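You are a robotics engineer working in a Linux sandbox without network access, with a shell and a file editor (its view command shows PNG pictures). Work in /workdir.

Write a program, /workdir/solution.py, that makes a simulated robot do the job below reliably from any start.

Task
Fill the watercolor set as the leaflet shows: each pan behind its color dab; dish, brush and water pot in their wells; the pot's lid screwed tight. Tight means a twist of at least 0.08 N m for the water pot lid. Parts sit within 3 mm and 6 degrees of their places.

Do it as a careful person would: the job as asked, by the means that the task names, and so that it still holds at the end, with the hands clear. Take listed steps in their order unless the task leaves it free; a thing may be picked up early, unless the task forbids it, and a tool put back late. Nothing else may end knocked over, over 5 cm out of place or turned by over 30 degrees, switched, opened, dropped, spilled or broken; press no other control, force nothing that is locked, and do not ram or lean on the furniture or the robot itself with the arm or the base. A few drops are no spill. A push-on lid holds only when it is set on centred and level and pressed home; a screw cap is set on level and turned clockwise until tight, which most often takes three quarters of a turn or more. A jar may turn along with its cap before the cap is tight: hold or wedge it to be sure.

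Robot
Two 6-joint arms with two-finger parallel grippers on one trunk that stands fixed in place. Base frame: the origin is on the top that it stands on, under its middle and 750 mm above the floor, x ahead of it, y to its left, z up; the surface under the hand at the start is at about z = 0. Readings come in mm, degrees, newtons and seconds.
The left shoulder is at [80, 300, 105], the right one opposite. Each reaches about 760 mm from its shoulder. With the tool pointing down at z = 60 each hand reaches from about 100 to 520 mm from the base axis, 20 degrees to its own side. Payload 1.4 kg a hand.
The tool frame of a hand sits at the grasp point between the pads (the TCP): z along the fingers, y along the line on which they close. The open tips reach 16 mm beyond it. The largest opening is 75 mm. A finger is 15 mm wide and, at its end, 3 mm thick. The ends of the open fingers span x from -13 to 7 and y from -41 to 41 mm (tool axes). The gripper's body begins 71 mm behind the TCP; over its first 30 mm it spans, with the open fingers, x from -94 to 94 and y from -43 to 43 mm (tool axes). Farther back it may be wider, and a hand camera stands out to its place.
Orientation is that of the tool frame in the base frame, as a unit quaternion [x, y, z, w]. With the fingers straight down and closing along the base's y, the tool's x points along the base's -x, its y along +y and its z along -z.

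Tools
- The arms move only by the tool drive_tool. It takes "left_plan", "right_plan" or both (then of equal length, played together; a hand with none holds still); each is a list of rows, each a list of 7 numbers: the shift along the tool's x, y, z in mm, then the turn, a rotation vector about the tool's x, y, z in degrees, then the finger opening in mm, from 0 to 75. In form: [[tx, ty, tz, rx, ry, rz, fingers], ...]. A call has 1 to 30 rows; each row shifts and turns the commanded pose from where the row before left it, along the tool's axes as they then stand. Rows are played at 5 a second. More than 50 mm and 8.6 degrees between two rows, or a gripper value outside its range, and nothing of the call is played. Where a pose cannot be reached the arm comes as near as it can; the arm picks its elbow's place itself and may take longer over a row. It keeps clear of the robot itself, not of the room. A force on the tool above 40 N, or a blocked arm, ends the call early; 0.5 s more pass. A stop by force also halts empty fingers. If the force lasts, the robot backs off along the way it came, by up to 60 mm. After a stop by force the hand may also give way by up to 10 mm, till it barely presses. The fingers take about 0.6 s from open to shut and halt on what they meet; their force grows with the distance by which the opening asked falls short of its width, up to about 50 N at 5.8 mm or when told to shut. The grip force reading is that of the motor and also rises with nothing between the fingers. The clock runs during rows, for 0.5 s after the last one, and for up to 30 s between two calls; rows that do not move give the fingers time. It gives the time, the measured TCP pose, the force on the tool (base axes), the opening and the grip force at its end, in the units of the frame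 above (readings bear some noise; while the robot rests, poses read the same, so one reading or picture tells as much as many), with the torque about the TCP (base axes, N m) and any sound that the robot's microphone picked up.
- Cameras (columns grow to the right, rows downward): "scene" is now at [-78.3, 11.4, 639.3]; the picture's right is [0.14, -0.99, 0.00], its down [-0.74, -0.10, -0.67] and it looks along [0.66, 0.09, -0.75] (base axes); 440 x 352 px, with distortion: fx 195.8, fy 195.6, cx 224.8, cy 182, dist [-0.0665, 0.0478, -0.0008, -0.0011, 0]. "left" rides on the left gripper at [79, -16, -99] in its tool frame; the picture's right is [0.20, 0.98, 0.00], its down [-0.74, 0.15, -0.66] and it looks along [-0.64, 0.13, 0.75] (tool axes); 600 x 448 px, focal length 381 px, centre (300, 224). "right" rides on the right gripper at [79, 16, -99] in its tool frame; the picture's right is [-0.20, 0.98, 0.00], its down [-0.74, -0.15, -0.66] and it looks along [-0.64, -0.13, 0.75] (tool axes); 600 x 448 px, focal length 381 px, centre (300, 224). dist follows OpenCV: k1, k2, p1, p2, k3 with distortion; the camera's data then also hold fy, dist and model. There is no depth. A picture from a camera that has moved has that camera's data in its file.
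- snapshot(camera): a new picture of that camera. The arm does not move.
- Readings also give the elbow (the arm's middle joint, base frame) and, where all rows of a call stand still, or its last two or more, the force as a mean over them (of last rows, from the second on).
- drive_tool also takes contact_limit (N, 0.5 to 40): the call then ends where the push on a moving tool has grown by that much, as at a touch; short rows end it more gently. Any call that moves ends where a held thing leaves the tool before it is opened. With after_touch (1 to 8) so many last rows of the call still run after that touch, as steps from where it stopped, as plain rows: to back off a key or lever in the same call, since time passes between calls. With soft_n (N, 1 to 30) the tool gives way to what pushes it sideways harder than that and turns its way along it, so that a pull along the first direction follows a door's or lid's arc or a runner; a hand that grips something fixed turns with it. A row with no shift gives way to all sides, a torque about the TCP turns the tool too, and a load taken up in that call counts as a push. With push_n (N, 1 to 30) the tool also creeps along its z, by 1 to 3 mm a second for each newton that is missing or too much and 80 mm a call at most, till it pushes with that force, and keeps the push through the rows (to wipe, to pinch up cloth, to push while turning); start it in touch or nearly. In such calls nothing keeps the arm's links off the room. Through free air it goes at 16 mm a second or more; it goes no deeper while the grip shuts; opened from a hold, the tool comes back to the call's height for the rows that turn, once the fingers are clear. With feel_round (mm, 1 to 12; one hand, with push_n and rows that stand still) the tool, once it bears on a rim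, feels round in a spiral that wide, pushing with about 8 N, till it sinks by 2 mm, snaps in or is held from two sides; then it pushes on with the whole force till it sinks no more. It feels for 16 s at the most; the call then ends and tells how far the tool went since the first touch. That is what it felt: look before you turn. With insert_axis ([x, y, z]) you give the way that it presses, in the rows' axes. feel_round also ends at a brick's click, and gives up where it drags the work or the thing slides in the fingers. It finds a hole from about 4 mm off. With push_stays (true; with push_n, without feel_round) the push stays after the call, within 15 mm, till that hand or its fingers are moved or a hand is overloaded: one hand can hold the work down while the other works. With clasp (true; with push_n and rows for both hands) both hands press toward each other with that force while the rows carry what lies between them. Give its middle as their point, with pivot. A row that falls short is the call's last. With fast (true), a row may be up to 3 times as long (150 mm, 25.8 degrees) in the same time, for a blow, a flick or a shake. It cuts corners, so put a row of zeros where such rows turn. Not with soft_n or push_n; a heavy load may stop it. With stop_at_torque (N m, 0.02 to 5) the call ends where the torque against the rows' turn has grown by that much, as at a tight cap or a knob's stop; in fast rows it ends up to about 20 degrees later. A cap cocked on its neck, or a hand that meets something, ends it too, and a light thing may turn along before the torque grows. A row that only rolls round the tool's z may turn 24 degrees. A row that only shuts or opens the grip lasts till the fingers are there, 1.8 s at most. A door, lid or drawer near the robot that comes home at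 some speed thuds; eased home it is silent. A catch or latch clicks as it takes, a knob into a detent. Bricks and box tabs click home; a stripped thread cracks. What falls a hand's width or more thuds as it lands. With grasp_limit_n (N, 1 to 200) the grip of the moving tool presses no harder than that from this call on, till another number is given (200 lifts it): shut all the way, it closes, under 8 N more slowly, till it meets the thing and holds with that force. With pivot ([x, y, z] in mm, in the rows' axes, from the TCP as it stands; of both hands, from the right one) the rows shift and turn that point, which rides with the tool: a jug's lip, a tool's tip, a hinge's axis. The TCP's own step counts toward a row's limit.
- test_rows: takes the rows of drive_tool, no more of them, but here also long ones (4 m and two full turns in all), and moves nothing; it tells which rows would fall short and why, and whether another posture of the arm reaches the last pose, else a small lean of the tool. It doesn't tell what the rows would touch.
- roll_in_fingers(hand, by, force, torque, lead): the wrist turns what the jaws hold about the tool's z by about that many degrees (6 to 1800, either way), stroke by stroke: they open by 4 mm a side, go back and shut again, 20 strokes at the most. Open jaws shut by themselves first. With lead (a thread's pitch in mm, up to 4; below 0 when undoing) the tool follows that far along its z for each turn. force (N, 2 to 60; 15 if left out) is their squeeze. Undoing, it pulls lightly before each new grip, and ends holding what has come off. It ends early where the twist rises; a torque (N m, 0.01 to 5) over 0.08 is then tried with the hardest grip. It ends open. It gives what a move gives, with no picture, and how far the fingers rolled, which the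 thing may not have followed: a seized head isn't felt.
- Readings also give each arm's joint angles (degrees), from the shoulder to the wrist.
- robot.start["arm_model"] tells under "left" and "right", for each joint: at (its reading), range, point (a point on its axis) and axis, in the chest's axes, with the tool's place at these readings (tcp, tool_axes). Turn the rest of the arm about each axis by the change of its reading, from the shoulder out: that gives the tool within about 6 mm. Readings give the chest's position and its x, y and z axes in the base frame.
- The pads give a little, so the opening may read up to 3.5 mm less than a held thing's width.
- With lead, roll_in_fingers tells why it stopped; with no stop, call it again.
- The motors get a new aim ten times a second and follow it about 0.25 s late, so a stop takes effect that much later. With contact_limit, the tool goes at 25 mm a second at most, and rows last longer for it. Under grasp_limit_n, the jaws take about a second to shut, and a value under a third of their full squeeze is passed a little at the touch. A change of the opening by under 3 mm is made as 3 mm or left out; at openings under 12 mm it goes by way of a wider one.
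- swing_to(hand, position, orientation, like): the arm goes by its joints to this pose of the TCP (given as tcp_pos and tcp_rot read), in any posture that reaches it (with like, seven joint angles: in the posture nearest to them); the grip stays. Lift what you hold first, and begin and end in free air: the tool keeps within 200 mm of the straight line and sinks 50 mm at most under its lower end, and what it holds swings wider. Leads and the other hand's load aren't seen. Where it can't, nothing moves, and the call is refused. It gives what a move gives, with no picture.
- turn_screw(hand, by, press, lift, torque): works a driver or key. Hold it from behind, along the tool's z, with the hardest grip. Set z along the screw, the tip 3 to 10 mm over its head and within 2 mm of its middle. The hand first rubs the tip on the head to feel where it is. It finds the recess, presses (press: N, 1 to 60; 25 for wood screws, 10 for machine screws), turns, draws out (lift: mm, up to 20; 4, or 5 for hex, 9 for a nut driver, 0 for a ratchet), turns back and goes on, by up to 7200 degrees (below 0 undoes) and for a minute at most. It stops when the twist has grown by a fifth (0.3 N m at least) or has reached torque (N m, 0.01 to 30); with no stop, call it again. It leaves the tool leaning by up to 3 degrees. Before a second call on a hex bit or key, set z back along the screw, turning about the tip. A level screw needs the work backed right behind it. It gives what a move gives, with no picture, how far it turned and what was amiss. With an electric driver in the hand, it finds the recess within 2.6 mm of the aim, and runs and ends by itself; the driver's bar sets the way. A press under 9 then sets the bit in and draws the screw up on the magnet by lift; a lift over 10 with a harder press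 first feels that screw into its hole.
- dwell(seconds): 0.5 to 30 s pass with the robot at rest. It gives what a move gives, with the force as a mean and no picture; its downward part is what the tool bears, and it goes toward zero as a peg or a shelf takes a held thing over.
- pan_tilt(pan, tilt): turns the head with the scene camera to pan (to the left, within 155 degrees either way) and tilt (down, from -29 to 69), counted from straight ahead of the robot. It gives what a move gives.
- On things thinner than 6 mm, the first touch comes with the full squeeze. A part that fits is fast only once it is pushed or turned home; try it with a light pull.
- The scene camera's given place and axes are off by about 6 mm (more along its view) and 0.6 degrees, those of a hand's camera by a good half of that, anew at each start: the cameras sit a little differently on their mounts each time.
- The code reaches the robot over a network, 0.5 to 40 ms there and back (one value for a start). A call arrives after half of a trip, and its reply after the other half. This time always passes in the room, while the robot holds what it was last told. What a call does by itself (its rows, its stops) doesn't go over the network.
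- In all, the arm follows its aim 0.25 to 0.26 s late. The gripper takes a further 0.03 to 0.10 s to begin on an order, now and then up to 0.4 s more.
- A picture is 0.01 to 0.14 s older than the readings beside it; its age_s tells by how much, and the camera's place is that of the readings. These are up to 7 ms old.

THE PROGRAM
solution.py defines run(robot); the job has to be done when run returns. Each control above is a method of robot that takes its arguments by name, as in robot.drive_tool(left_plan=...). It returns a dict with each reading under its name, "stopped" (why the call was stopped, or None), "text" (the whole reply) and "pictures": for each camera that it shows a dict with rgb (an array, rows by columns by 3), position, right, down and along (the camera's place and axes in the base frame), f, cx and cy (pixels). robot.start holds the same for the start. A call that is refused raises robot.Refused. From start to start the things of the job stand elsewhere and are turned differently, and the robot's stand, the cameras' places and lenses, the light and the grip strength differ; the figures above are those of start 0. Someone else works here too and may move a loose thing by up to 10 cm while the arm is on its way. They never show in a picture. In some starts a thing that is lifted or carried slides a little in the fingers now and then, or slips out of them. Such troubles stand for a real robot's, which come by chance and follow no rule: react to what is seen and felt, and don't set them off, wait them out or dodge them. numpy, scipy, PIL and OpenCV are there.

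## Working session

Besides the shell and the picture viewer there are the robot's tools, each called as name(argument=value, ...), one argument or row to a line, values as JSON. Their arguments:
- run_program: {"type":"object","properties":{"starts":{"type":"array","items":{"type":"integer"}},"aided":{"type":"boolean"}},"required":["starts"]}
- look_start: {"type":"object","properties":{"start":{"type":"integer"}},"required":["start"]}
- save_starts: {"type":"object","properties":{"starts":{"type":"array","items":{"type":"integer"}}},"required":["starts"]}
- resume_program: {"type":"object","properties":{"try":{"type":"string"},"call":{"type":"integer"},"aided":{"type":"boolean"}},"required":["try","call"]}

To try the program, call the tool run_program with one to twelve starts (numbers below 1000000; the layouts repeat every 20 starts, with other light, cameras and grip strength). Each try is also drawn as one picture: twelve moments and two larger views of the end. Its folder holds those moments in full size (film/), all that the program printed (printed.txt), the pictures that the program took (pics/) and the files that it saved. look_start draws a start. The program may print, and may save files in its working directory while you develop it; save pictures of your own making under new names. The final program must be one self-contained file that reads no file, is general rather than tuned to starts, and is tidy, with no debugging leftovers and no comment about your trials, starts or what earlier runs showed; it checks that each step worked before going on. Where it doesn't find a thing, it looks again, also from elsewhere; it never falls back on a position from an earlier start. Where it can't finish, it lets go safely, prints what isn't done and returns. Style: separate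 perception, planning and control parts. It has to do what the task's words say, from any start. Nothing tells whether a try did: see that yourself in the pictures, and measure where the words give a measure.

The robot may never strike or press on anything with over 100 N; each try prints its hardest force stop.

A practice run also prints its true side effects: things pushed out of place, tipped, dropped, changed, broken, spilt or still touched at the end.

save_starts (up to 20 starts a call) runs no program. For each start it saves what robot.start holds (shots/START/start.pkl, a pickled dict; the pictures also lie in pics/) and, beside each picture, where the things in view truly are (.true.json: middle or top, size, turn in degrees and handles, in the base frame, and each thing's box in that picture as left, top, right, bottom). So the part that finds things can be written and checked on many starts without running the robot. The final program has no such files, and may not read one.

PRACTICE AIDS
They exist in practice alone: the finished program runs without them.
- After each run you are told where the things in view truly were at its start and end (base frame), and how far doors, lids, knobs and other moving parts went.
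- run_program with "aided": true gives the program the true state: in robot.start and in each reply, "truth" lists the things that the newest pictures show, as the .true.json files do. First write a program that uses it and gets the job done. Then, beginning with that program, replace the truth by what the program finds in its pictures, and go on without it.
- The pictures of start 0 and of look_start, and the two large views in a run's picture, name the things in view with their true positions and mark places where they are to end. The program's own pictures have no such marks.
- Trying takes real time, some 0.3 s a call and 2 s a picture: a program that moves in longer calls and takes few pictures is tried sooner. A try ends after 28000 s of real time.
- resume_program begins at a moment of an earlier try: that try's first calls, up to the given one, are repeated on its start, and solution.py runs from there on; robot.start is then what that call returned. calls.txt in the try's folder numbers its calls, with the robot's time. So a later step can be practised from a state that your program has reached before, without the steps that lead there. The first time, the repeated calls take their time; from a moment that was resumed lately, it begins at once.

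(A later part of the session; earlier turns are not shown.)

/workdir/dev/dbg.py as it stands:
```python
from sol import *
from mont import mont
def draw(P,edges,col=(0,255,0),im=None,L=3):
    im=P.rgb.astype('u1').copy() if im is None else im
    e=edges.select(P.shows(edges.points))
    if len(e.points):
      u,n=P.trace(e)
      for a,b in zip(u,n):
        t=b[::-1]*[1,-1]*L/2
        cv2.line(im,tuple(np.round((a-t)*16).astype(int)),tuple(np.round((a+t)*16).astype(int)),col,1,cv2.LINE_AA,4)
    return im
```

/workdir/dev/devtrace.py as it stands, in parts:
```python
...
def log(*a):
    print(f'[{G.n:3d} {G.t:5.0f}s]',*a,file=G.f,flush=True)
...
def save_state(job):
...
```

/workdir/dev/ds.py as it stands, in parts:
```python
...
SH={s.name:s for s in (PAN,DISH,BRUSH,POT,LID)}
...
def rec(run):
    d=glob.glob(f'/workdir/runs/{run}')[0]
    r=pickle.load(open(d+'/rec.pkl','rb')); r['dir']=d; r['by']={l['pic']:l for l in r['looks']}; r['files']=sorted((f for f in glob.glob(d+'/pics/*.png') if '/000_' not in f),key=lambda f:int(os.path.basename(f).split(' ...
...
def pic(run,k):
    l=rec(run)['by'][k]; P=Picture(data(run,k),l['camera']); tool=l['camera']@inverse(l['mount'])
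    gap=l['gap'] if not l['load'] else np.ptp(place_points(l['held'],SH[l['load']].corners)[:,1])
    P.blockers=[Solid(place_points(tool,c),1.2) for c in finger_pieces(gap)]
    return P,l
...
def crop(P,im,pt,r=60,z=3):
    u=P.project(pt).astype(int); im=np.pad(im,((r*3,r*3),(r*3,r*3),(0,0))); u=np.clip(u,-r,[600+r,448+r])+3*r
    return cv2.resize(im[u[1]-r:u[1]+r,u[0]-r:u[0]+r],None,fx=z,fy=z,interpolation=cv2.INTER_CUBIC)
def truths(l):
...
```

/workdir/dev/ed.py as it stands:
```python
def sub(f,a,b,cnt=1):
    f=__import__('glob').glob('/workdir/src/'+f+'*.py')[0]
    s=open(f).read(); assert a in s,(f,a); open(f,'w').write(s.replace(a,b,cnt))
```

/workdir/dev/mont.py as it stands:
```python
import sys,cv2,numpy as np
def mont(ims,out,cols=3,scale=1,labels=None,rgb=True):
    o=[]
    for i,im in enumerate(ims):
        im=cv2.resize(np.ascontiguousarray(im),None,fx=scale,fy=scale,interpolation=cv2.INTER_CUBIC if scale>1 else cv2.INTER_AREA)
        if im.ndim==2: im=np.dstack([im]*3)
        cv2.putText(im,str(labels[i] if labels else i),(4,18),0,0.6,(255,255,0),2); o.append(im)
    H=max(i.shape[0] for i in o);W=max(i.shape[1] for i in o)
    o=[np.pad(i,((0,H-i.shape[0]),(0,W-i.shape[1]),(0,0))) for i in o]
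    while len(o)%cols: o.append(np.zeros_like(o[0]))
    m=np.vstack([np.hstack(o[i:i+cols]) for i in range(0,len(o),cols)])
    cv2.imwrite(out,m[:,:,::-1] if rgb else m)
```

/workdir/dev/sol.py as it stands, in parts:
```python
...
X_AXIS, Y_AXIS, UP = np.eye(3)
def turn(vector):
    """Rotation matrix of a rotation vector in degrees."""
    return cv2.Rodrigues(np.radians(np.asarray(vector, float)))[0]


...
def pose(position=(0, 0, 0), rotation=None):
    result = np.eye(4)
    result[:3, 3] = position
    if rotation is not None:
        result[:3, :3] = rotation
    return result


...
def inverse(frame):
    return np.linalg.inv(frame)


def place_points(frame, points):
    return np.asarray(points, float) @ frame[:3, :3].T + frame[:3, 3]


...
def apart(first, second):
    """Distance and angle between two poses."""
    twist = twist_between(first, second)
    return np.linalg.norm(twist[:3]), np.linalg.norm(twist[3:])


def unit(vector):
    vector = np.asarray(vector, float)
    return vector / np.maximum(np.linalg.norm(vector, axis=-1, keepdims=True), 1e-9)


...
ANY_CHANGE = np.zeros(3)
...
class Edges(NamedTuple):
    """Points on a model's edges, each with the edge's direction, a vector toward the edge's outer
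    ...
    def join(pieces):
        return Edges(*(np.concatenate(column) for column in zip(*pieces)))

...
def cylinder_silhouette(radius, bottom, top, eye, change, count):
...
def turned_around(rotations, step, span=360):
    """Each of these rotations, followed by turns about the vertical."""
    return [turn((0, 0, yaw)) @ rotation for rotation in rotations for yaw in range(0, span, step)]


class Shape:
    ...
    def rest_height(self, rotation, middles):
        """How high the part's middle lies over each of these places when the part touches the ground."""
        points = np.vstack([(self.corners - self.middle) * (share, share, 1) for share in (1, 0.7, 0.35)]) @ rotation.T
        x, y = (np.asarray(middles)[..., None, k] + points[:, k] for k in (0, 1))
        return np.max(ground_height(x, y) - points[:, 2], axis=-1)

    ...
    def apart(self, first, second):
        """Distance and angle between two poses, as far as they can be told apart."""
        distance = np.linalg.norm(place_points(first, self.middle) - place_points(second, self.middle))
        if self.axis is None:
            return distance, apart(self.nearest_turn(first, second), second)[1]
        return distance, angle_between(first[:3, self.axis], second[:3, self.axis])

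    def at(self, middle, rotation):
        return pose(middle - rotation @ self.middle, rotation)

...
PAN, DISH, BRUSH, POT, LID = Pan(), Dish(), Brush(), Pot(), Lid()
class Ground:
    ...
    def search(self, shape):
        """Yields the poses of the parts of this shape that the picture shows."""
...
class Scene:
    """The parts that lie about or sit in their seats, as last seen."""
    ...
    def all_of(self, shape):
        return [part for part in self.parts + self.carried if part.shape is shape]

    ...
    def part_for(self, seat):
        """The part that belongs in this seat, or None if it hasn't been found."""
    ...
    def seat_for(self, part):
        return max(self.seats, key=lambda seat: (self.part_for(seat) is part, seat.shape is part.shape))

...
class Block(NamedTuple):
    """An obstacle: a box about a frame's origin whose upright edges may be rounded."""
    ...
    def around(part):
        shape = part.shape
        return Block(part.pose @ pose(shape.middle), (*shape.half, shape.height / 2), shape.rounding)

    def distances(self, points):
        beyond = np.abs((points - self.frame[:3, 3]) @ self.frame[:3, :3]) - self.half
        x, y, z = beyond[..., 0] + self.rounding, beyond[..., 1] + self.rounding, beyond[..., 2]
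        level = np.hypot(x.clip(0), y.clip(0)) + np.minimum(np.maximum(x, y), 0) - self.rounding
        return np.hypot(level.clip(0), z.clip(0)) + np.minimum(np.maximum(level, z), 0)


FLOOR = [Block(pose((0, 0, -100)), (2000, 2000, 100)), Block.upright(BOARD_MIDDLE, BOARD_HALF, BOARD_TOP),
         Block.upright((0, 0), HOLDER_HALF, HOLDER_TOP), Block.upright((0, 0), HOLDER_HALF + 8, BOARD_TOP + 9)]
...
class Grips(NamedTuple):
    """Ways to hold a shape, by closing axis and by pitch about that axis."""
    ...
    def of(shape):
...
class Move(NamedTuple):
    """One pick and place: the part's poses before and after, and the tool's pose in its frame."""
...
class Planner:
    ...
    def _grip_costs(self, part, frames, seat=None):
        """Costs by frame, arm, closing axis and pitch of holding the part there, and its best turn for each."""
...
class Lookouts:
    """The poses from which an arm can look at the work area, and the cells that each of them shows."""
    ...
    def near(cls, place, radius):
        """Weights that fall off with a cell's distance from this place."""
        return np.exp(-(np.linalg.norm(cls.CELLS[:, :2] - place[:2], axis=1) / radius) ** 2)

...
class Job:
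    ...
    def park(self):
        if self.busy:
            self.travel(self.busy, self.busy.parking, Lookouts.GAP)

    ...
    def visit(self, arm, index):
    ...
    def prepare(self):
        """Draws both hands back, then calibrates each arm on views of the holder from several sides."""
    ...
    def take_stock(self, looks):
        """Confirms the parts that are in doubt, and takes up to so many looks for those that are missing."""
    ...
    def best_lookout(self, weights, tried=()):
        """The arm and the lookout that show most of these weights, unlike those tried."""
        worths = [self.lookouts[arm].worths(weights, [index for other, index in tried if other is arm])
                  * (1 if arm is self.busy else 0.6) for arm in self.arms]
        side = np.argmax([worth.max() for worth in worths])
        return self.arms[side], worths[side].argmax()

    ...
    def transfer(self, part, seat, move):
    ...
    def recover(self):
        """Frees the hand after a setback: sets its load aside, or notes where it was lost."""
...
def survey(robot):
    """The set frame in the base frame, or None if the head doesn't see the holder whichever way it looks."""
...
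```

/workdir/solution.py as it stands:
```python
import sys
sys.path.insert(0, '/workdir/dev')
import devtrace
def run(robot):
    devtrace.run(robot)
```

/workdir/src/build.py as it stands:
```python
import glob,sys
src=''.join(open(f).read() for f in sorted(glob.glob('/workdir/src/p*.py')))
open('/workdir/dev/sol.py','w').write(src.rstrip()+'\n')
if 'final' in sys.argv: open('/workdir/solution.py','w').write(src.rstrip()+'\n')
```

View /workdir/v/a.png

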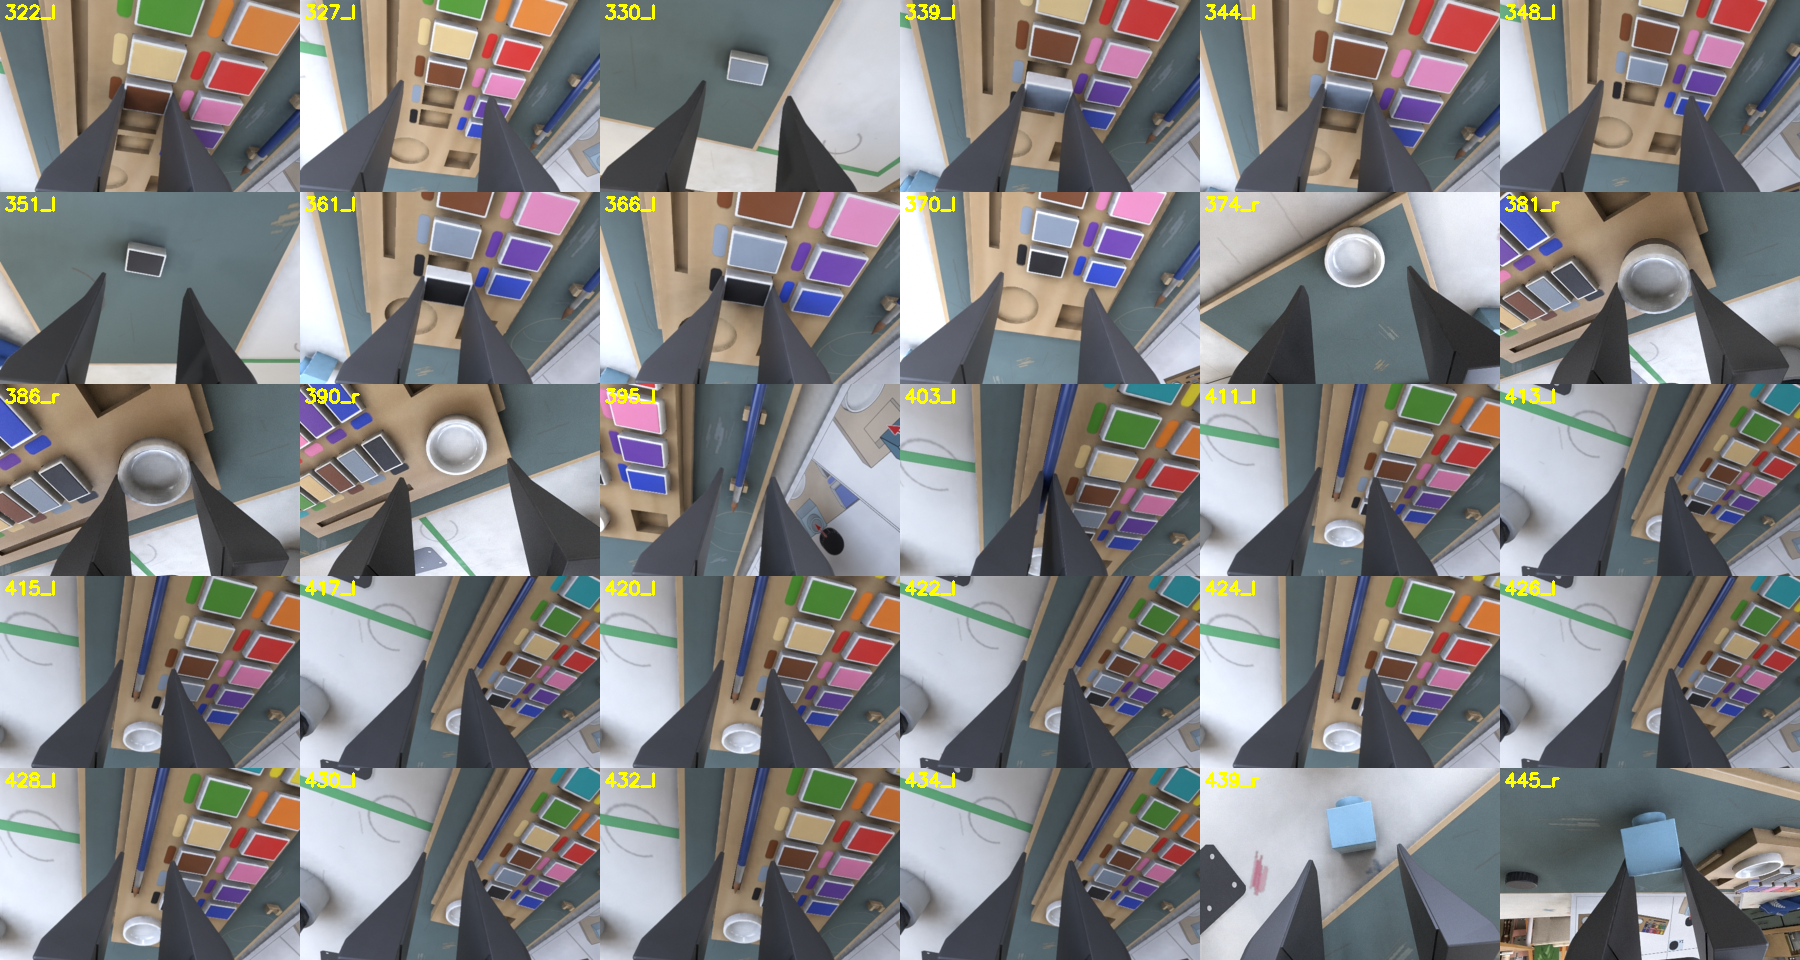

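```bash
cd /workdir/dev; python3 - <<'E'
from ed import sub
sub('p4','''        return Edges.join([cylinder_silhouette(25.95, 0.8, 14.2, eye, ANY_CHANGE, 44), self.INSIDE])''',
'''        outline = cylinder_silhouette(25.95, 0.8, 14.2, eye, ANY_CHANGE, 44)
        return Edges.join([outline, self.INSIDE]) if unit(eye - UP * self.height)[2] > 0.15 else outline''')
E
cd ..; python3 src/build.py; cat > dev/spoil.py <<'E'
# practice only: turns parts over on purpose
import sol, devtrace
from sol import *
from devtrace import log,G
def tip(job,part,rotation,steep=0.0):
    pl,shape=job.planner,part.shape; grips=Grips.of(shape); turns=shape.turns
    spots=np.array(list(itertools.product((-65,-15,35,85),(-360,-300,-240,-190,190,240,300,360),[20])),float)
    blocks=[Block.around(o) for o in job.scene.parts if o is not part]+FLOOR[2:]
    free=np.min([b.distances(spots) for b in blocks],axis=0)>np.hypot(*shape.half)+10
    spots=sorted(spots[free],key=lambda s:np.linalg.norm(s-part.middle))[:4]
    stops=np.array([shape.at(np.r_[s[:2],shape.rest_height(r,s)],r) for s in spots for r in turned_around([turn(rotation)],30)])
    (pick,),(pt,)=pl._grip_costs(part,part.pose[None]); take,st=pl._grip_costs(part,stops)
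    slips=(0,1,-1)
    total=np.array([pick+np.roll(take,-s,axis=-1)+1.5*abs(s) for s in slips])
    sl,stop,side,axis,pitch=np.unravel_index(total.argmin(),total.shape)
    log('SPOIL',shape.name,rotation,'cost',total.min(),'slip',slips[sl])
    if not np.isfinite(total.min()): return False
    grip=grips.tools[axis,pitch]; p2=(pitch+slips[sl])%36
    rest=stops[stop]@turns[st[stop,side,axis,p2]]
    target=rest@grips.tools[axis,p2]@inverse(grip)
    move=Move(job.arms[side],part.pose@turns[pt[side,axis,pitch]],grip,grips.widths[axis],target,rest)
    try:
        job.transfer(part,job.scene.seat_for(part),move)
    except Setback as e:
        log('SPOIL failed',e); job.recover(); return False
    if part not in job.scene.parts:
        job.scene.parts[:]=[p for p in job.scene.parts if np.linalg.norm(p.middle-place_points(rest,shape.middle))>25]+[part]
    if shape.apart(part.pose,rest)[1]>30: part.pose=rest
    part.range=200; job.scene.lost.clear()
    return True
def views(job,place,n):
    tried=[]
    for _ in range(n):
        tried.append(job.best_lookout(Lookouts.near(place,25),tried)); job.visit(*tried[-1])
E
cat > dev/cfg.py <<'E'
import sol, devtrace, spoil
from sol import *
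from devtrace import log,G
def main(robot):
    job=Job(robot,inverse(survey(robot))); job.prepare(); job.take_stock(40)
    sc=job.scene
    # blind picks: the look does not touch the scene
    observe=Scene.observe
    def blind(s,g):
        for p in s.parts: p.range=200
    Scene.observe=blind
    pans=[sc.part_for(sc.seats[k]) for k in (8,10)]
    for part in [sc.all_of(LID)[0],sc.all_of(DISH)[0],sc.all_of(POT)[0]]+pans:
        for rot in ((90,0,0),(180,0,0)):
            if not spoil.tip(job,part,rot): break
            log('VIEWS',part.shape.name,rot,part.middle); spoil.views(job,part.middle,5)
    job.park(); devtrace.save_state(job)
E
```

```text
(no output)
```

run_program(
  starts=[60,110,119],
  aided=true,
)

```text
start 60: the program ran to its end; ended at 389 s after 248 calls; force stops 0; side effects: none; picture: runs/025_start60/film.png
truly, at the start (base frame, mm): large watercolor pan middle [380.0, 440.0, 19.0], turned -68.0 degrees; large watercolor pan middle [300.0, -70.0, 19.0], turned -89.0 degrees; square water pot middle [290.0, -152.0, 33.0], turned 81.0 degrees; large watercolor pan middle [220.0, 310.0, 19.0], turned -99.0 degrees; large watercolor pan middle [380.0, 375.0, 19.0], turned -110.0 degrees; short wash brush middle [409.0, 120.0, 23.0], turned -90.0 degrees; large watercolor pan middle [220.0, -70.0, 19.0], turned -95.0 degrees; large watercolor pan middle [220.0, 375.0, 19.0], turned -94.0 degrees; large watercolor pan middle [363.0, -90.0, 19.0], turned 19.0 degrees; large watercolor pan middle [307.0, 302.0, 19.0], turned -143.0 degrees; small mixing dish middle [210.0, -222.0, 20.0], turned 155.0 degrees; large watercolor pan middle [312.0, 390.0, 19.0], turned -175.0 degrees; large watercolor pan middle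 [380.0, 310.0, 19.0], turned -76.0 degrees; water pot lid middle [309.0, -283.0, 18.0], turned 88.0 degrees; watercolor board middle [305.0, 120.0, 12.0], turned -90.0 degrees; wooden pan holder middle [285.0, 120.0, 21.0], turned -90.0 degrees
truly, at the end (base frame, mm): large watercolor pan middle [380.0, 440.0, 19.0], turned -68.0 degrees; large watercolor pan middle [300.0, 440.0, 19.0], turned -77.0 degrees; large watercolor pan middle [300.0, -70.0, 19.0], turned -89.0 degrees; square water pot middle [271.0, -184.0, 33.0], turned 90.0 degrees; large watercolor pan middle [220.0, 310.0, 19.0], turned -99.0 degrees; large watercolor pan middle [380.0, 375.0, 19.0], turned -110.0 degrees; short wash brush middle [409.0, 120.0, 23.0], turned -90.0 degrees; large watercolor pan middle [220.0, -70.0, 19.0], turned -95.0 degrees; large watercolor pan middle [220.0, 375.0, 19.0], turned -94.0 degrees; large watercolor pan middle [222.0, 481.0, 19.0], turned 180.0 degrees; large watercolor pan middle [363.0, -90.0, 19.0], turned 19.0 degrees; large watercolor pan middle [253.0, 490.0, 19.0], turned 150.0 degrees; small mixing dish middle [209.0, -208.0, 20.0], turned 155.0 degrees; large watercolor pan middle [312.0, 390.0, 19.0], turned -175.0 degrees; large watercolor pan middle [380.0, 310.0, 19.0], turned -76.0 degrees; water pot lid middle [318.0, -240.0, 29.0], turned 150.0 degrees

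start 110: the program ran to its end; ended at 528 s after 277 calls; force stops 0; side effects: none; picture: runs/025_start110/film.png
truly, at the start (base frame, mm): large watercolor pan middle [366.0, 451.0, 19.0], turned -47.0 degrees; large watercolor pan middle [300.0, -70.0, 19.0], turned -89.0 degrees; square water pot middle [246.0, -126.0, 33.0], turned 75.0 degrees; large watercolor pan middle [220.0, 310.0, 19.0], turned -99.0 degrees; large watercolor pan middle [380.0, 375.0, 19.0], turned -110.0 degrees; short wash brush middle [409.0, 120.0, 23.0], turned -90.0 degrees; large watercolor pan middle [220.0, -70.0, 19.0], turned -95.0 degrees; large watercolor pan middle [364.0, -70.0, 19.0], turned -138.0 degrees; large watercolor pan middle [300.0, 310.0, 19.0], turned -110.0 degrees; small mixing dish middle [187.0, -206.0, 20.0], turned 124.0 degrees; large watercolor pan middle [300.0, 375.0, 19.0], turned -102.0 degrees; large watercolor pan middle [380.0, 310.0, 19.0], turned -76.0 degrees; water pot lid middle [315.0, -287.0, 18.0], turned -77.0 degrees; watercolor set leaflet middle [575.0, 159.0, 133.0], turned -85.0 degrees; watercolor board middle [305.0, 120.0, 12.0], turned -90.0 degrees; wooden pan holder middle [285.0, 120.0, 21.0], turned -90.0 degrees
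truly, at the end (base frame, mm): large watercolor pan middle [366.0, 451.0, 19.0], turned -47.0 degrees; large watercolor pan middle [300.0, 440.0, 19.0], turned -77.0 degrees; large watercolor pan middle [300.0, -70.0, 19.0], turned -89.0 degrees; square water pot middle [270.0, -120.0, 30.0], turned -11.0 degrees; large watercolor pan middle [220.0, 310.0, 19.0], turned -99.0 degrees; large watercolor pan middle [380.0, 375.0, 19.0], turned -110.0 degrees; short wash brush middle [409.0, 120.0, 23.0], turned -90.0 degrees; large watercolor pan middle [220.0, -70.0, 19.0], turned -95.0 degrees; large watercolor pan middle [220.0, 375.0, 19.0], turned -94.0 degrees; large watercolor pan middle [218.0, 481.0, 19.0], turned 180.0 degrees; large watercolor pan middle [364.0, -70.0, 19.0], turned -138.0 degrees; large watercolor pan middle [269.0, 481.0, 23.0], turned -7.0 degrees; small mixing dish middle [336.0, -151.0, 20.0], turned -110.0 degrees; large watercolor pan middle [300.0, 375.0, 19.0], turned -102.0 degrees; large watercolor pan middle [380.0, 310.0, 19.0], turned -76.0 degrees; water pot lid middle [386.0, -280.0, 18.0], turned -79.0 degrees

start 119: the program ran to its end; ended at 534 s after 313 calls; force stops 0; side effects: none; picture: runs/025_start119/film.png
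truly, at the start (base frame, mm): large watercolor pan middle [300.0, -20.0, 19.0], turned -89.0 degrees; square water pot middle [321.0, -86.0, 33.0], turned 13.0 degrees; large watercolor pan middle [220.0, 360.0, 19.0], turned -99.0 degrees; large watercolor pan middle [380.0, 425.0, 19.0], turned -110.0 degrees; short wash brush middle [409.0, 170.0, 23.0], turned -90.0 degrees; large watercolor pan middle [204.0, -9.0, 19.0], turned -122.0 degrees; large watercolor pan middle [220.0, 490.0, 19.0], turned -83.0 degrees; large watercolor pan middle [380.0, -20.0, 19.0], turned -110.0 degrees; large watercolor pan middle [300.0, 360.0, 19.0], turned -110.0 degrees; small mixing dish middle [183.0, -133.0, 20.0], turned 28.0 degrees; large watercolor pan middle [380.0, 360.0, 19.0], turned -76.0 degrees; water pot lid middle [317.0, -234.0, 18.0], turned -24.0 degrees; watercolor board middle [305.0, 170.0, 12.0], turned -90.0 degrees; wooden pan holder middle [285.0, 170.0, 21.0], turned -90.0 degrees; watercolor set leaflet middle [570.0, 159.0, 133.0], turned -92.0 degrees; napkin middle [562.0, 577.0, 18.0], its own corners [[598.0, 611.0, 1.0], [642.0, 528.0, 1.0], [567.0, 650.0, 1.0], [527.0, 670.0, 1.0]], 22% lying open
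truly, at the end (base frame, mm): large watercolor pan middle [369.0, 488.0, 19.0], turned 116.0 degrees; large watercolor pan middle [300.0, 490.0, 19.0], turned -77.0 degrees; large watercolor pan middle [300.0, -20.0, 19.0], turned -89.0 degrees; square water pot middle [271.0, -66.0, 33.0], turned -30.0 degrees; large watercolor pan middle [220.0, 360.0, 19.0], turned -99.0 degrees; large watercolor pan middle [380.0, 425.0, 19.0], turned -110.0 degrees; short wash brush middle [409.0, 170.0, 23.0], turned -90.0 degrees; large watercolor pan middle [204.0, -9.0, 19.0], turned -122.0 degrees; large watercolor pan middle [220.0, 425.0, 19.0], turned -94.0 degrees; large watercolor pan middle [218.0, 530.0, 19.0], turned -180.0 degrees; large watercolor pan middle [380.0, -20.0, 19.0], turned -110.0 degrees; large watercolor pan middle [268.0, 529.0, 23.0], turned 177.0 degrees; small mixing dish middle [220.0, -128.0, 20.0], turned 79.0 degrees; large watercolor pan middle [300.0, 425.0, 19.0], turned -102.0 degrees; large watercolor pan middle [380.0, 360.0, 19.0], turned -76.0 degrees; water pot lid middle [320.0, -192.0, 18.0], turned -139.0 degrees
```

```bash
cd /workdir/dev; grep -hE "SPOIL|VIEWS|END|Error" ../runs/025*/log.txt | cut -c1-150; cat > t21.py <<'E'
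# crops of the parts that were turned over
import sys,re
from ds import *
def cases(run):
    r=rec(run); out=[]; cur=None
    for line in open(r['dir']+'/log.txt'):
        m=re.search(r'VIEWS (.*) \((\d+), 0, 0\) \[(.*)\]',line)
        if m: cur=[SH[m[1]],int(m[2]),np.array(m[3].split(),float),[]]; out.append(cur)
        if 'SPOIL' in line: cur=None
        m=re.search(r'\] look \w+ pic(\d+)',line)
        if m and cur: cur[3].append(int(m[1]))
    return out
if __name__=='__main__':
  ims=[];labs=[]
  for run in sys.argv[2:]:
    for sh,rot,mid,pics in cases(run):
        if sh.name not in sys.argv[1]: continue
        for k in pics[:5]:
            P,l=pic(run,k); t=min((t for t in truths(l) if t[0] is sh),key=lambda t:np.linalg.norm(place_points(t[1],sh.middle)-mid),default=None)
            c=mid if t is None else place_points(t[1],sh.middle)
            ims.append(crop(P,P.rgb.astype('u1'),c,70 if sh is DISH else 55,2.2 if sh is DISH else 2.8)); labs.append(f'{run[-3:]} {k} t{t and t[2]}')
  mont(ims,'../v/a.png',5,1,labs)
E
python3 t21.py lid 025_start60 025_start110 025_start119
```

```text
[125   282s] SPOIL lid (90, 0, 0) cost 6.281385582415611 slip 0
[132   294s] SPOIL failed the fingers missed the lid
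[132   294s] SPOIL dish (90, 0, 0) cost 5.228466070106305 slip 0
[147   316s] VIEWS dish (90, 0, 0) [  35. -300.   38.]
[157   332s] SPOIL dish (180, 0, 0) cost 6.827121981615608 slip -1
[168   355s] SPOIL failed the fingers missed the dish
[168   355s] SPOIL water pot (90, 0, 0) cost 5.231318543569834 slip 0
[184   386s] VIEWS water pot (90, 0, 0) [ -15. -240.   30.]
[194   401s] SPOIL water pot (180, 0, 0) cost inf slip 0
[194   401s] SPOIL pan (90, 0, 0) cost 5.821938624268503 slip -1
[210   426s] VIEWS pan (90, 0, 0) [-15. 360.  23.]
[220   442s] SPOIL pan (180, 0, 0) cost inf slip 0
[220   442s] SPOIL pan (90, 0, 0) cost 5.837167998458388 slip -1
[239   473s] VIEWS pan (90, 0, 0) [-65. 360.  23.]
[249   487s] SPOIL pan (180, 0, 0) cost 8.383703326612402 slip -1
[266   510s] VIEWS pan (180, 0, 0) [-65. 360.  19.]
[277   528s] END real 551 cpu 80
[ 66   127s] SPOIL lid (90, 0, 0) cost 6.302675165770374 slip 0
[ 86   165s] VIEWS lid (90, 0, 0) [  35.  -360.    28.5]
[ 96   182s] SPOIL lid (180, 0, 0) cost 6.881197068778094 slip -1
[114   207s] VIEWS lid (180, 0, 0) [  35. -360.   18.]
[124   222s] SPOIL dish (90, 0, 0) cost 5.221618412506699 slip 0
[142   251s] VIEWS dish (90, 0, 0) [ -65. -360.   38.]
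[152   268s] SPOIL dish (180, 0, 0) cost 6.315351814781669 slip 0
[170   300s] SPOIL failed the left arm cannot reach there
[170   300s] SPOIL water pot (90, 0, 0) cost 5.247832619294442 slip 0
[188   335s] VIEWS water pot (90, 0, 0) [  35. -240.   30.]
[198   350s] SPOIL water pot (180, 0, 0) cost 5.581632653061227 slip 1
[216   385s] VIEWS water pot (180, 0, 0) [ -15.  -240.    32.5]
[226   402s] SPOIL pan (90, 0, 0) cost 5.826442094777864 slip -1
[243   429s] VIEWS pan (90, 0, 0) [-15. 360.  23.]
[253   445s] SPOIL pan (180, 0, 0) cost inf slip 0
[253   445s] SPOIL pan (90, 0, 0) cost 5.836125051606487 slip 1
[272   469s] VIEWS pan (90, 0, 0) [-65. 300.  23.]
[282   486s] SPOIL pan (180, 0, 0) cost 9.60490704902671 slip -1
[302   513s] VIEWS pan (180, 0, 0) [-65. 360.  19.]
[313   534s] END real 582 cpu 55
[ 65   114s] SPOIL lid (90, 0, 0) cost 6.2719260716889895 slip 0
[ 83   141s] VIEWS lid (90, 0, 0) [  35.  -360.    28.5]
[ 93   155s] SPOIL lid (180, 0, 0) cost inf slip 0
[ 93   155s] SPOIL dish (90, 0, 0) cost 5.220665122497672 slip 0
[100   170s] SPOIL failed the fingers missed the dish
[100   170s] SPOIL water pot (90, 0, 0) cost 5.221509708553258 slip 0
[120   200s] VIEWS water pot (90, 0, 0) [ -15. -300.   30.]
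[130   216s] SPOIL water pot (180, 0, 0) cost 6.623928557995355 slip -1
[147   238s] VIEWS water pot (180, 0, 0) [ -15.  -300.    32.5]
[157   252s] SPOIL pan (90, 0, 0) cost 5.838968201175678 slip 1
[173   276s] VIEWS pan (90, 0, 0) [-15. 360.  23.]
[183   291s] SPOIL pan (180, 0, 0) cost 9.207478614456132 slip -1
[191   303s] SPOIL failed the fingers missed the pan
[191   303s] SPOIL pan (90, 0, 0) cost 5.842299293741414 slip -1
[209   327s] VIEWS pan (90, 0, 0) [-65. 360.  23.]
[219   344s] SPOIL pan (180, 0, 0) cost 8.769023028793253 slip -1
[237   369s] VIEWS pan (180, 0, 0) [-65. 360.  19.]
[248   389s] END real 432 cpu 42
```

View /workdir/v/a.png

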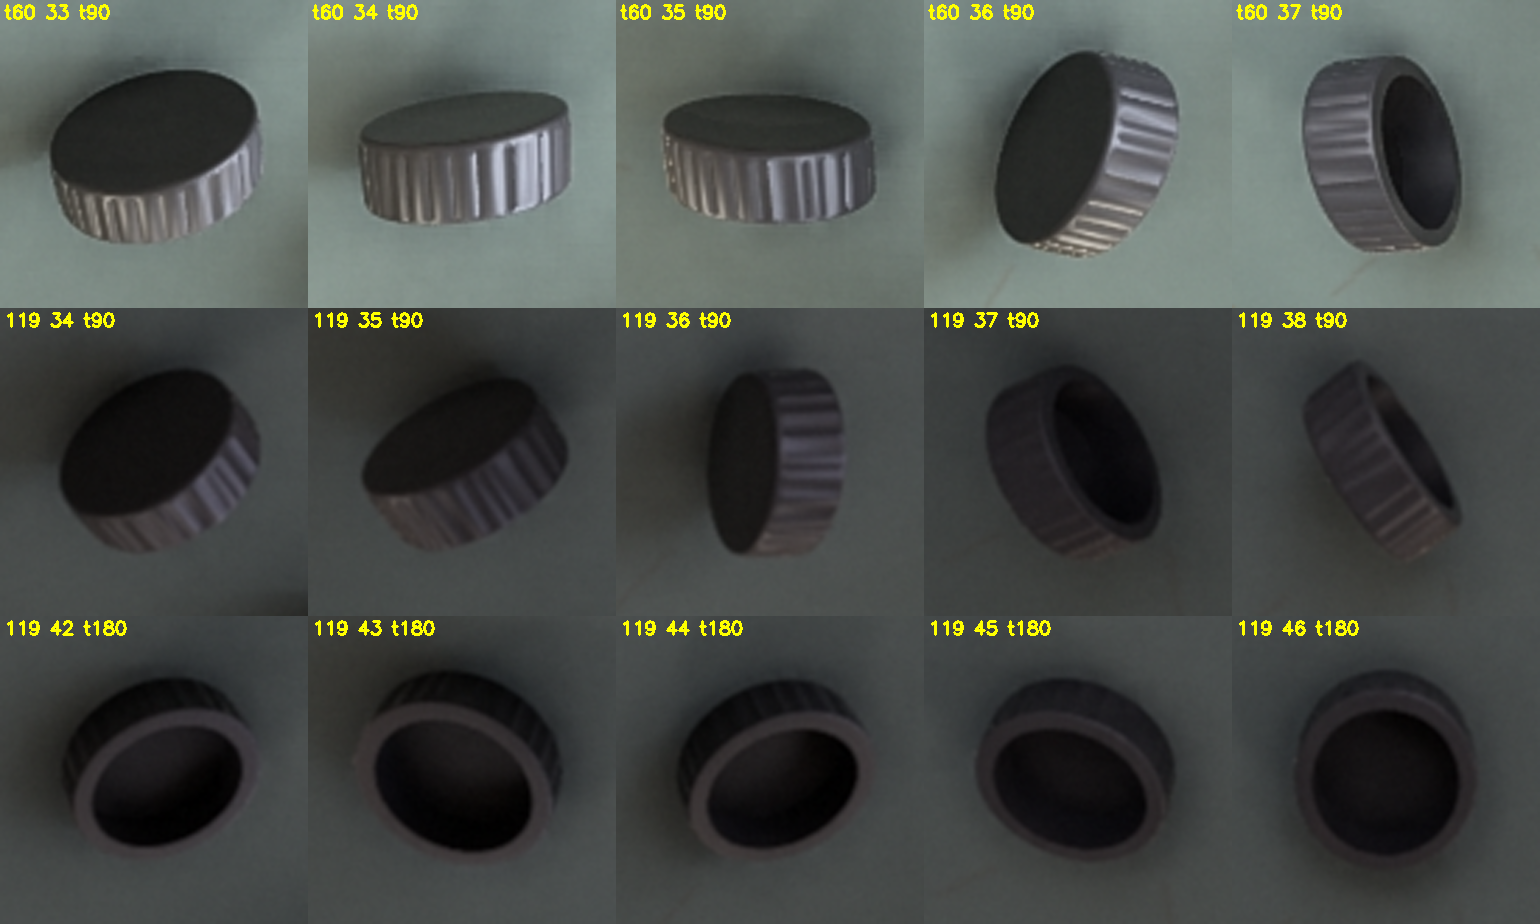

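```bash
cd /workdir/dev; python3 - <<'E'
from t21 import *
ims=[];labs=[]
for run in ('025_start60','025_start110','025_start119'):
    for sh,rot,mid,pics in cases(run):
        if sh is LID: continue
        if sh is PAN and rot==90 and run!='025_start60': continue
        for k in pics[:5:(1 if sh is DISH else 2)]:
            P,l=pic(run,k); t=min((t for t in truths(l) if t[0] is sh),key=lambda t:np.linalg.norm(place_points(t[1],sh.middle)-mid),default=None)
            c=mid if t is None else place_points(t[1],sh.middle)
            ims.append(crop(P,P.rgb.astype('u1'),c,75 if sh is not PAN else 50,1.4 if sh is not PAN else 2.1)); labs.append(f'{run[-3:]} {k} t{t and t[2]}')
mont(ims,'../v/a.png',8,1,labs)
E
grep -B12 "fingers missed" ../runs/025_start60/log.txt | cut -c1-190 | head -60
```

```text
[ 92   155s]    settle 0 calls err [-0.7 -0.  -0.7  0.3  0.1  0.1] F [-1.7 -0.6 -0.6]
[ 93   155s] look right pic37 at [  69.5 -280.4  100. ] sup 1.00 n 36 corr [ 0.2 -0.4  0.6  0.  -0.1 -0.1] cpu 0.1 parts 16
[ 93   155s] SPOIL lid (180, 0, 0) cost inf slip 0
[ 93   155s] SPOIL dish (90, 0, 0) cost 5.220665122497672 slip 0
[ 94   161s]    follow 11 err [-0.9  0.4 -0.6 -0.2  0.1  0.1] F [ 0.2 -0.3  0.4] gap 75.0
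[ 94   161s]    settle 0 calls err [-0.9  0.4 -0.6 -0.2  0.1  0.1] F [ 0.2 -0.3  0.4]
[ 95   161s] look right pic38 at [ -71.9 -380.    55.1] sup 0.99 n 29 corr [-0.9  1.  -0.4  0.1  0.1  0.1] cpu 0.1 parts 16
[ 95   161s]      upd dish [ -75.  -342.    20.4] y-8 t0 ERR[0.  0.  0.4] dy0.0 tt0 r200
[ 96   162s]    settle 1 calls err [-1.2 -0.3  0.1 -0.   0.3  0.3] F [ 0.3 -0.7 -0.2]
[ 97   163s]    STOP drive_tool stopped in row 1 (right hand): the force on the tool changed by as much as was asked; the commanded pose now lies on the row's line, as far along as t
[ 97   163s]    settle 1 calls err [  0.3 -10.3   8.7  -0.    0.2   0.1] F [0.2 0.1 0. ]
[ 98   168s]    grip gap 0.2
[100   170s] SPOIL failed the fingers missed the dish
[100   170s] RECOVER the fingers missed the dish
--
[181   288s] look left pic61 at [-67.6 398.8 100.8] sup 1.00 n 36 corr [ 1.   0.   0.2  0.  -0.  -0.1] cpu 0.1 parts 16
[182   291s]    follow 10 err [ 1.  -1.4 -1.5  0.1  0.7  0.1] F [-0.3 -0.3 -0.7] gap 29.9
[182   291s]    settle 0 calls err [ 1.  -1.4 -1.5  0.1  0.7  0.1] F [-0.3 -0.3 -0.7]
[183   291s] look left pic62 at [ 35.7 278.7  98.3] sup 1.00 n 36 corr [-0.3  0.1 -0.2  0.   0.1 -0. ] cpu 0.1 parts 16
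[183   291s] SPOIL pan (180, 0, 0) cost 9.207478614456132 slip -1
[184   296s]    follow 9 err [ 1.5 -1.1 -0.  -0.1  0.2  0.3] F [0.2 0.1 0.6] gap 40.9
[184   296s]    settle 0 calls err [ 1.5 -1.1 -0.  -0.1  0.2  0.3] F [0.2 0.1 0.6]
[185   296s] look left pic63 at [  6.3 347.3  68.6] sup 1.00 n 25 corr [-0.4  0.1 -0.1 -0.   0.   0. ] cpu 0.1 parts 16
[185   296s]      upd pan [-15. 360.  23.] y60 t90 ERR[ 17. -10.   4.] dy1.0 tt180 r200
[187   298s]    settle 2 calls err [-0.7  0.2  0.2  0.   0.2  0.1] F [1.1 0.3 0.2]
[188   299s]    settle 1 calls err [ 0.3  0.7  0.7 -0.1  0.   0.1] F [-0.4 -0.7 -0.3]
[189   301s]    grip gap 0.0
[191   303s] SPOIL failed the fingers missed the pan
[191   303s] RECOVER the fingers missed the pan
```

View /workdir/v/a.png

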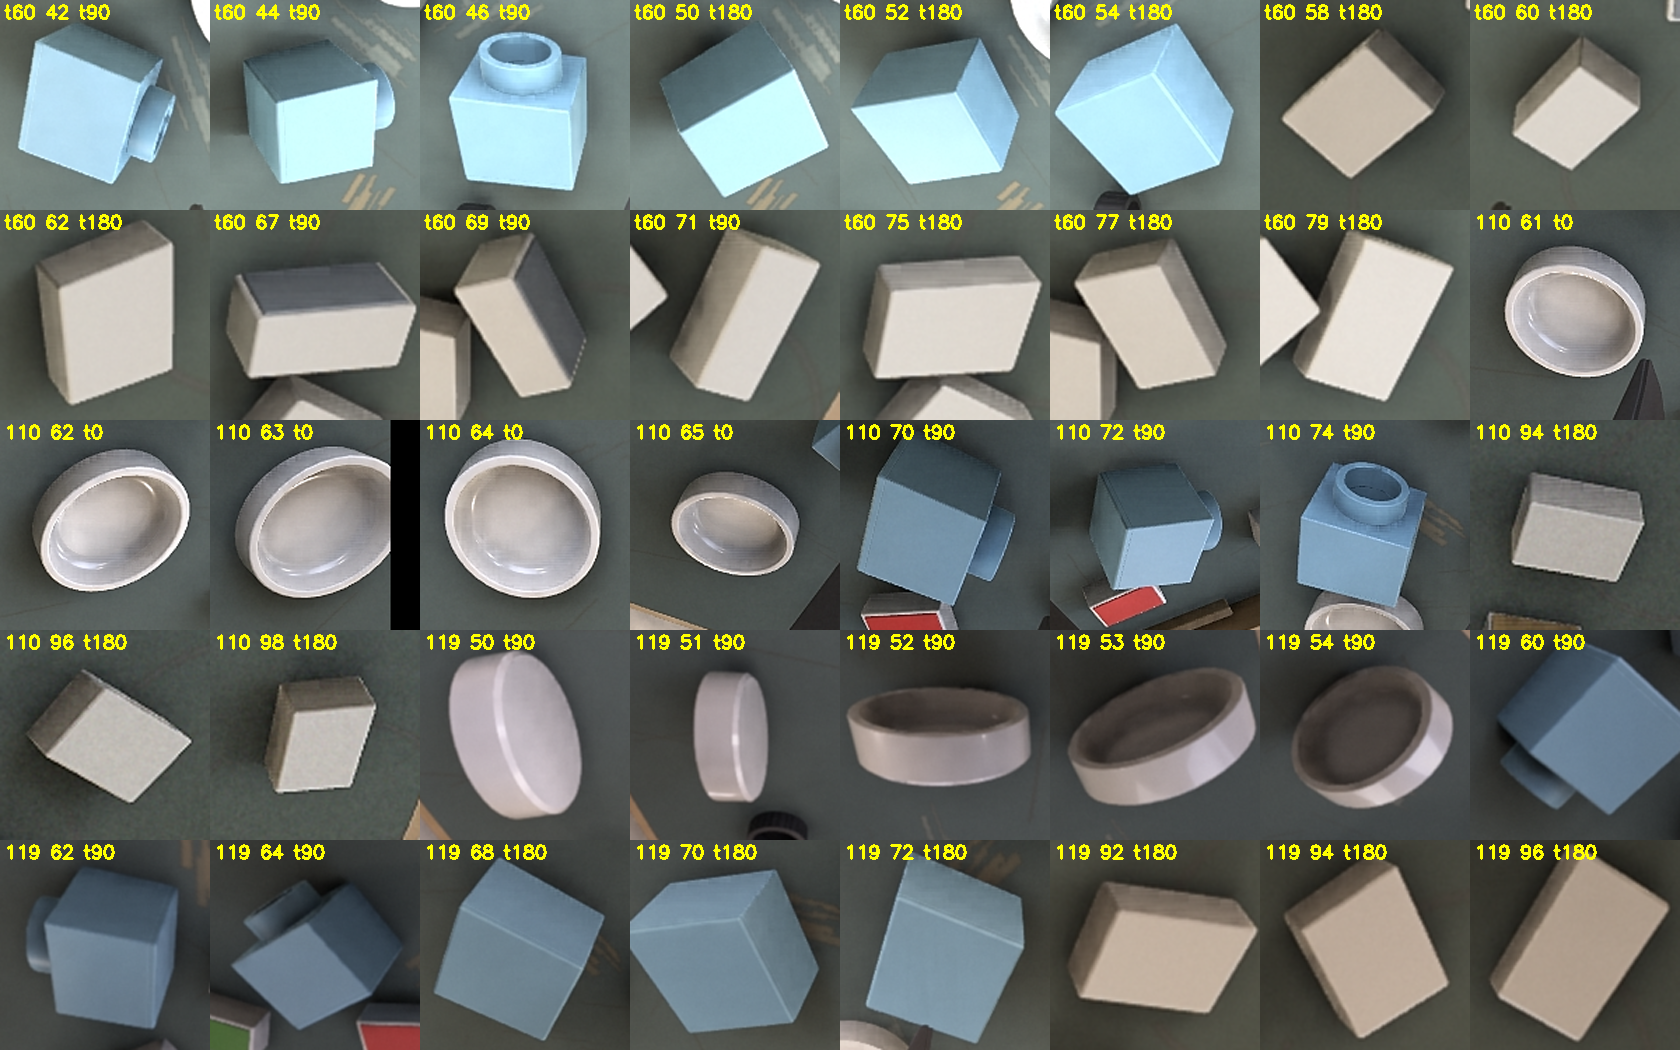

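```bash
cd /workdir/dev; grep -B7 "fingers missed the lid" ../runs/025_start110/log.txt | cut -c1-190 | head -9;  grep -B9 "cannot reach" ../runs/025_start119/log.txt | cut -c1-220 | head -11; python3 - <<'E'
from ds import *
for run,n in (('025_start60',97),('025_start110',129)):
    r=rec(run)
    for k in range(n-2,n+1):
        c=r['calls'][k]
        if c[0]=='drive_tool': print(run,k+1,{a:np.round(b,1).tolist() if 'plan' in a else b for a,b in c[1].items()},[l[:330] for l in c[2]['text'].split('\n')[:3]])
E
grep -h "force on the tool changed" ../runs/01[67]*/log.txt ../runs/024*/log.txt | wc -l
```

```text
[126   286s]    follow 8 err [ 0.2  0.2  0.7 -0.3  0.2 -0.1] F [0.5 0.6 0.1] gap 58.0
[126   286s]    settle 0 calls err [ 0.2  0.2  0.7 -0.3  0.2 -0.1] F [0.5 0.6 0.1]
[127   286s] look right pic57 at [  15.2 -435.2   58.2] sup 1.00 n 28 corr [ 0.4  1.2  0.1  0.1 -0.   0. ] cpu 0.1 parts 15
[127   286s]      upd lid [  30.  -407.1   17.9] y-12 t0 r200
[128   288s]    settle 1 calls err [ 0.   0.1  0.6 -0.4 -0.  -0. ] F [-0.3 -0.5  0.5]
[129   289s]    settle 1 calls err [-0.6 -0.3  0.8 -0.3  0.  -0.2] F [ 0.  -1.6  1.1]
[130   291s]    grip gap 0.0
[132   294s] SPOIL failed the fingers missed the lid
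[132   294s] RECOVER the fingers missed the lid
[160   286s]    grip gap 50.7
[162   293s]    follow 14 err [-2.5 -0.9 -0.2 -0.2  0.6  0.5] F [ 0.1  0.1 -0.4] gap 50.7
[162   293s]    settle 0 calls err [-2.5 -0.9 -0.2 -0.2  0.6  0.5] F [ 0.1  0.1 -0.4]
[163   293s] look left pic56 at [ -76.1 -300.9   45.1] sup 1.00 n 20 corr [0. 0. 0. 0. 0. 0.] cpu 0.1 parts 15
[163   293s]      held dish [ -68.  -300.8   34.1] y-0 t179 ERR[-1.  -1.8  0.1] dy0.0 tt180 d [-1.   0.1  0.6  0.3 -0.1  1.1] sup 0.86 n 42
[166   296s]    settle 3 calls err [-0.5  0.2 -0.8  0.1  0.4  0.4] F [ 0.1 -1.5 -0.4]
[168   298s]    settle 2 calls err [ 0.8  0.4  0.4 -0.  -0.6 -0.2] F [-0.7  1.   0.9]
[168   298s]    release [ 0.8  0.4  0.5 -0.  -0.6 -0.2]
[170   300s]    SHORT [", approached as far as the arm can: row 2 (row 2: the arm would meet the robot's body; short by 23.0 mm and 0.0 degrees)"]
[170   300s] SPOIL failed the left arm cannot reach there
[170   300s] RECOVER the left arm cannot reach there
025_start60 96 {'right_plan': [[0.3, 1.0, 20.3, -0.3, -0.0, -0.1, 75.0], [0.0, 0.0, 0.0, 0.0, 0.0, 0.0, 75.0]]} ['t: 162.1', 'left_tcp_pos: [252.3, 418.1, 130.1]', 'left_tcp_rot: [-0.27, 0.962, 0.006, 0.032]']
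025_start60 97 {'right_plan': [[0.6, -0.1, 16.1, -0.0, 0.1, -0.1, 75.0], [0.0, 0.0, 0.0, 0.0, 0.0, 0.0, 75.0]], 'contact_limit': 12} ['t: 163.2', 'left_tcp_pos: [252.4, 418.0, 130.0]', 'left_tcp_rot: [-0.27, 0.962, 0.006, 0.032]']
025_start60 98 {'right_plan': [[0.0, 0.0, 0.0, 0.0, 0.0, 0.0, 0.0]], 'grasp_limit_n': 20.0} ['t: 167.5', 'left_tcp_pos: [252.4, 417.9, 130.0]', 'left_tcp_rot: [-0.27, 0.962, 0.006, 0.032]']
025_start110 128 {'right_plan': [[-1.8, 0.0, 20.2, 0.1, -0.1, -0.0, 58.0], [0.0, 0.0, 0.0, 0.0, 0.0, 0.0, 58.0]]} ['t: 287.5', 'left_tcp_pos: [241.3, 426.2, 133.5]', 'left_tcp_rot: [-0.271, 0.961, 0.015, 0.062]']
025_start110 129 {'right_plan': [[-0.4, -0.2, 17.2, 0.1, 0.0, -0.0, 58.0], [0.0, 0.0, 0.0, 0.0, 0.0, 0.0, 58.0]], 'contact_limit': 12} ['t: 288.9', 'left_tcp_pos: [241.3, 426.2, 133.6]', 'left_tcp_rot: [-0.271, 0.96, 0.015, 0.063]']
025_start110 130 {'right_plan': [[0.0, 0.0, 0.0, 0.0, 0.0, 0.0, 0.0]], 'grasp_limit_n': 35.0} ['t: 291.3', 'left_tcp_pos: [241.3, 426.2, 133.6]', 'left_tcp_rot: [-0.271, 0.96, 0.015, 0.063]']
2
```

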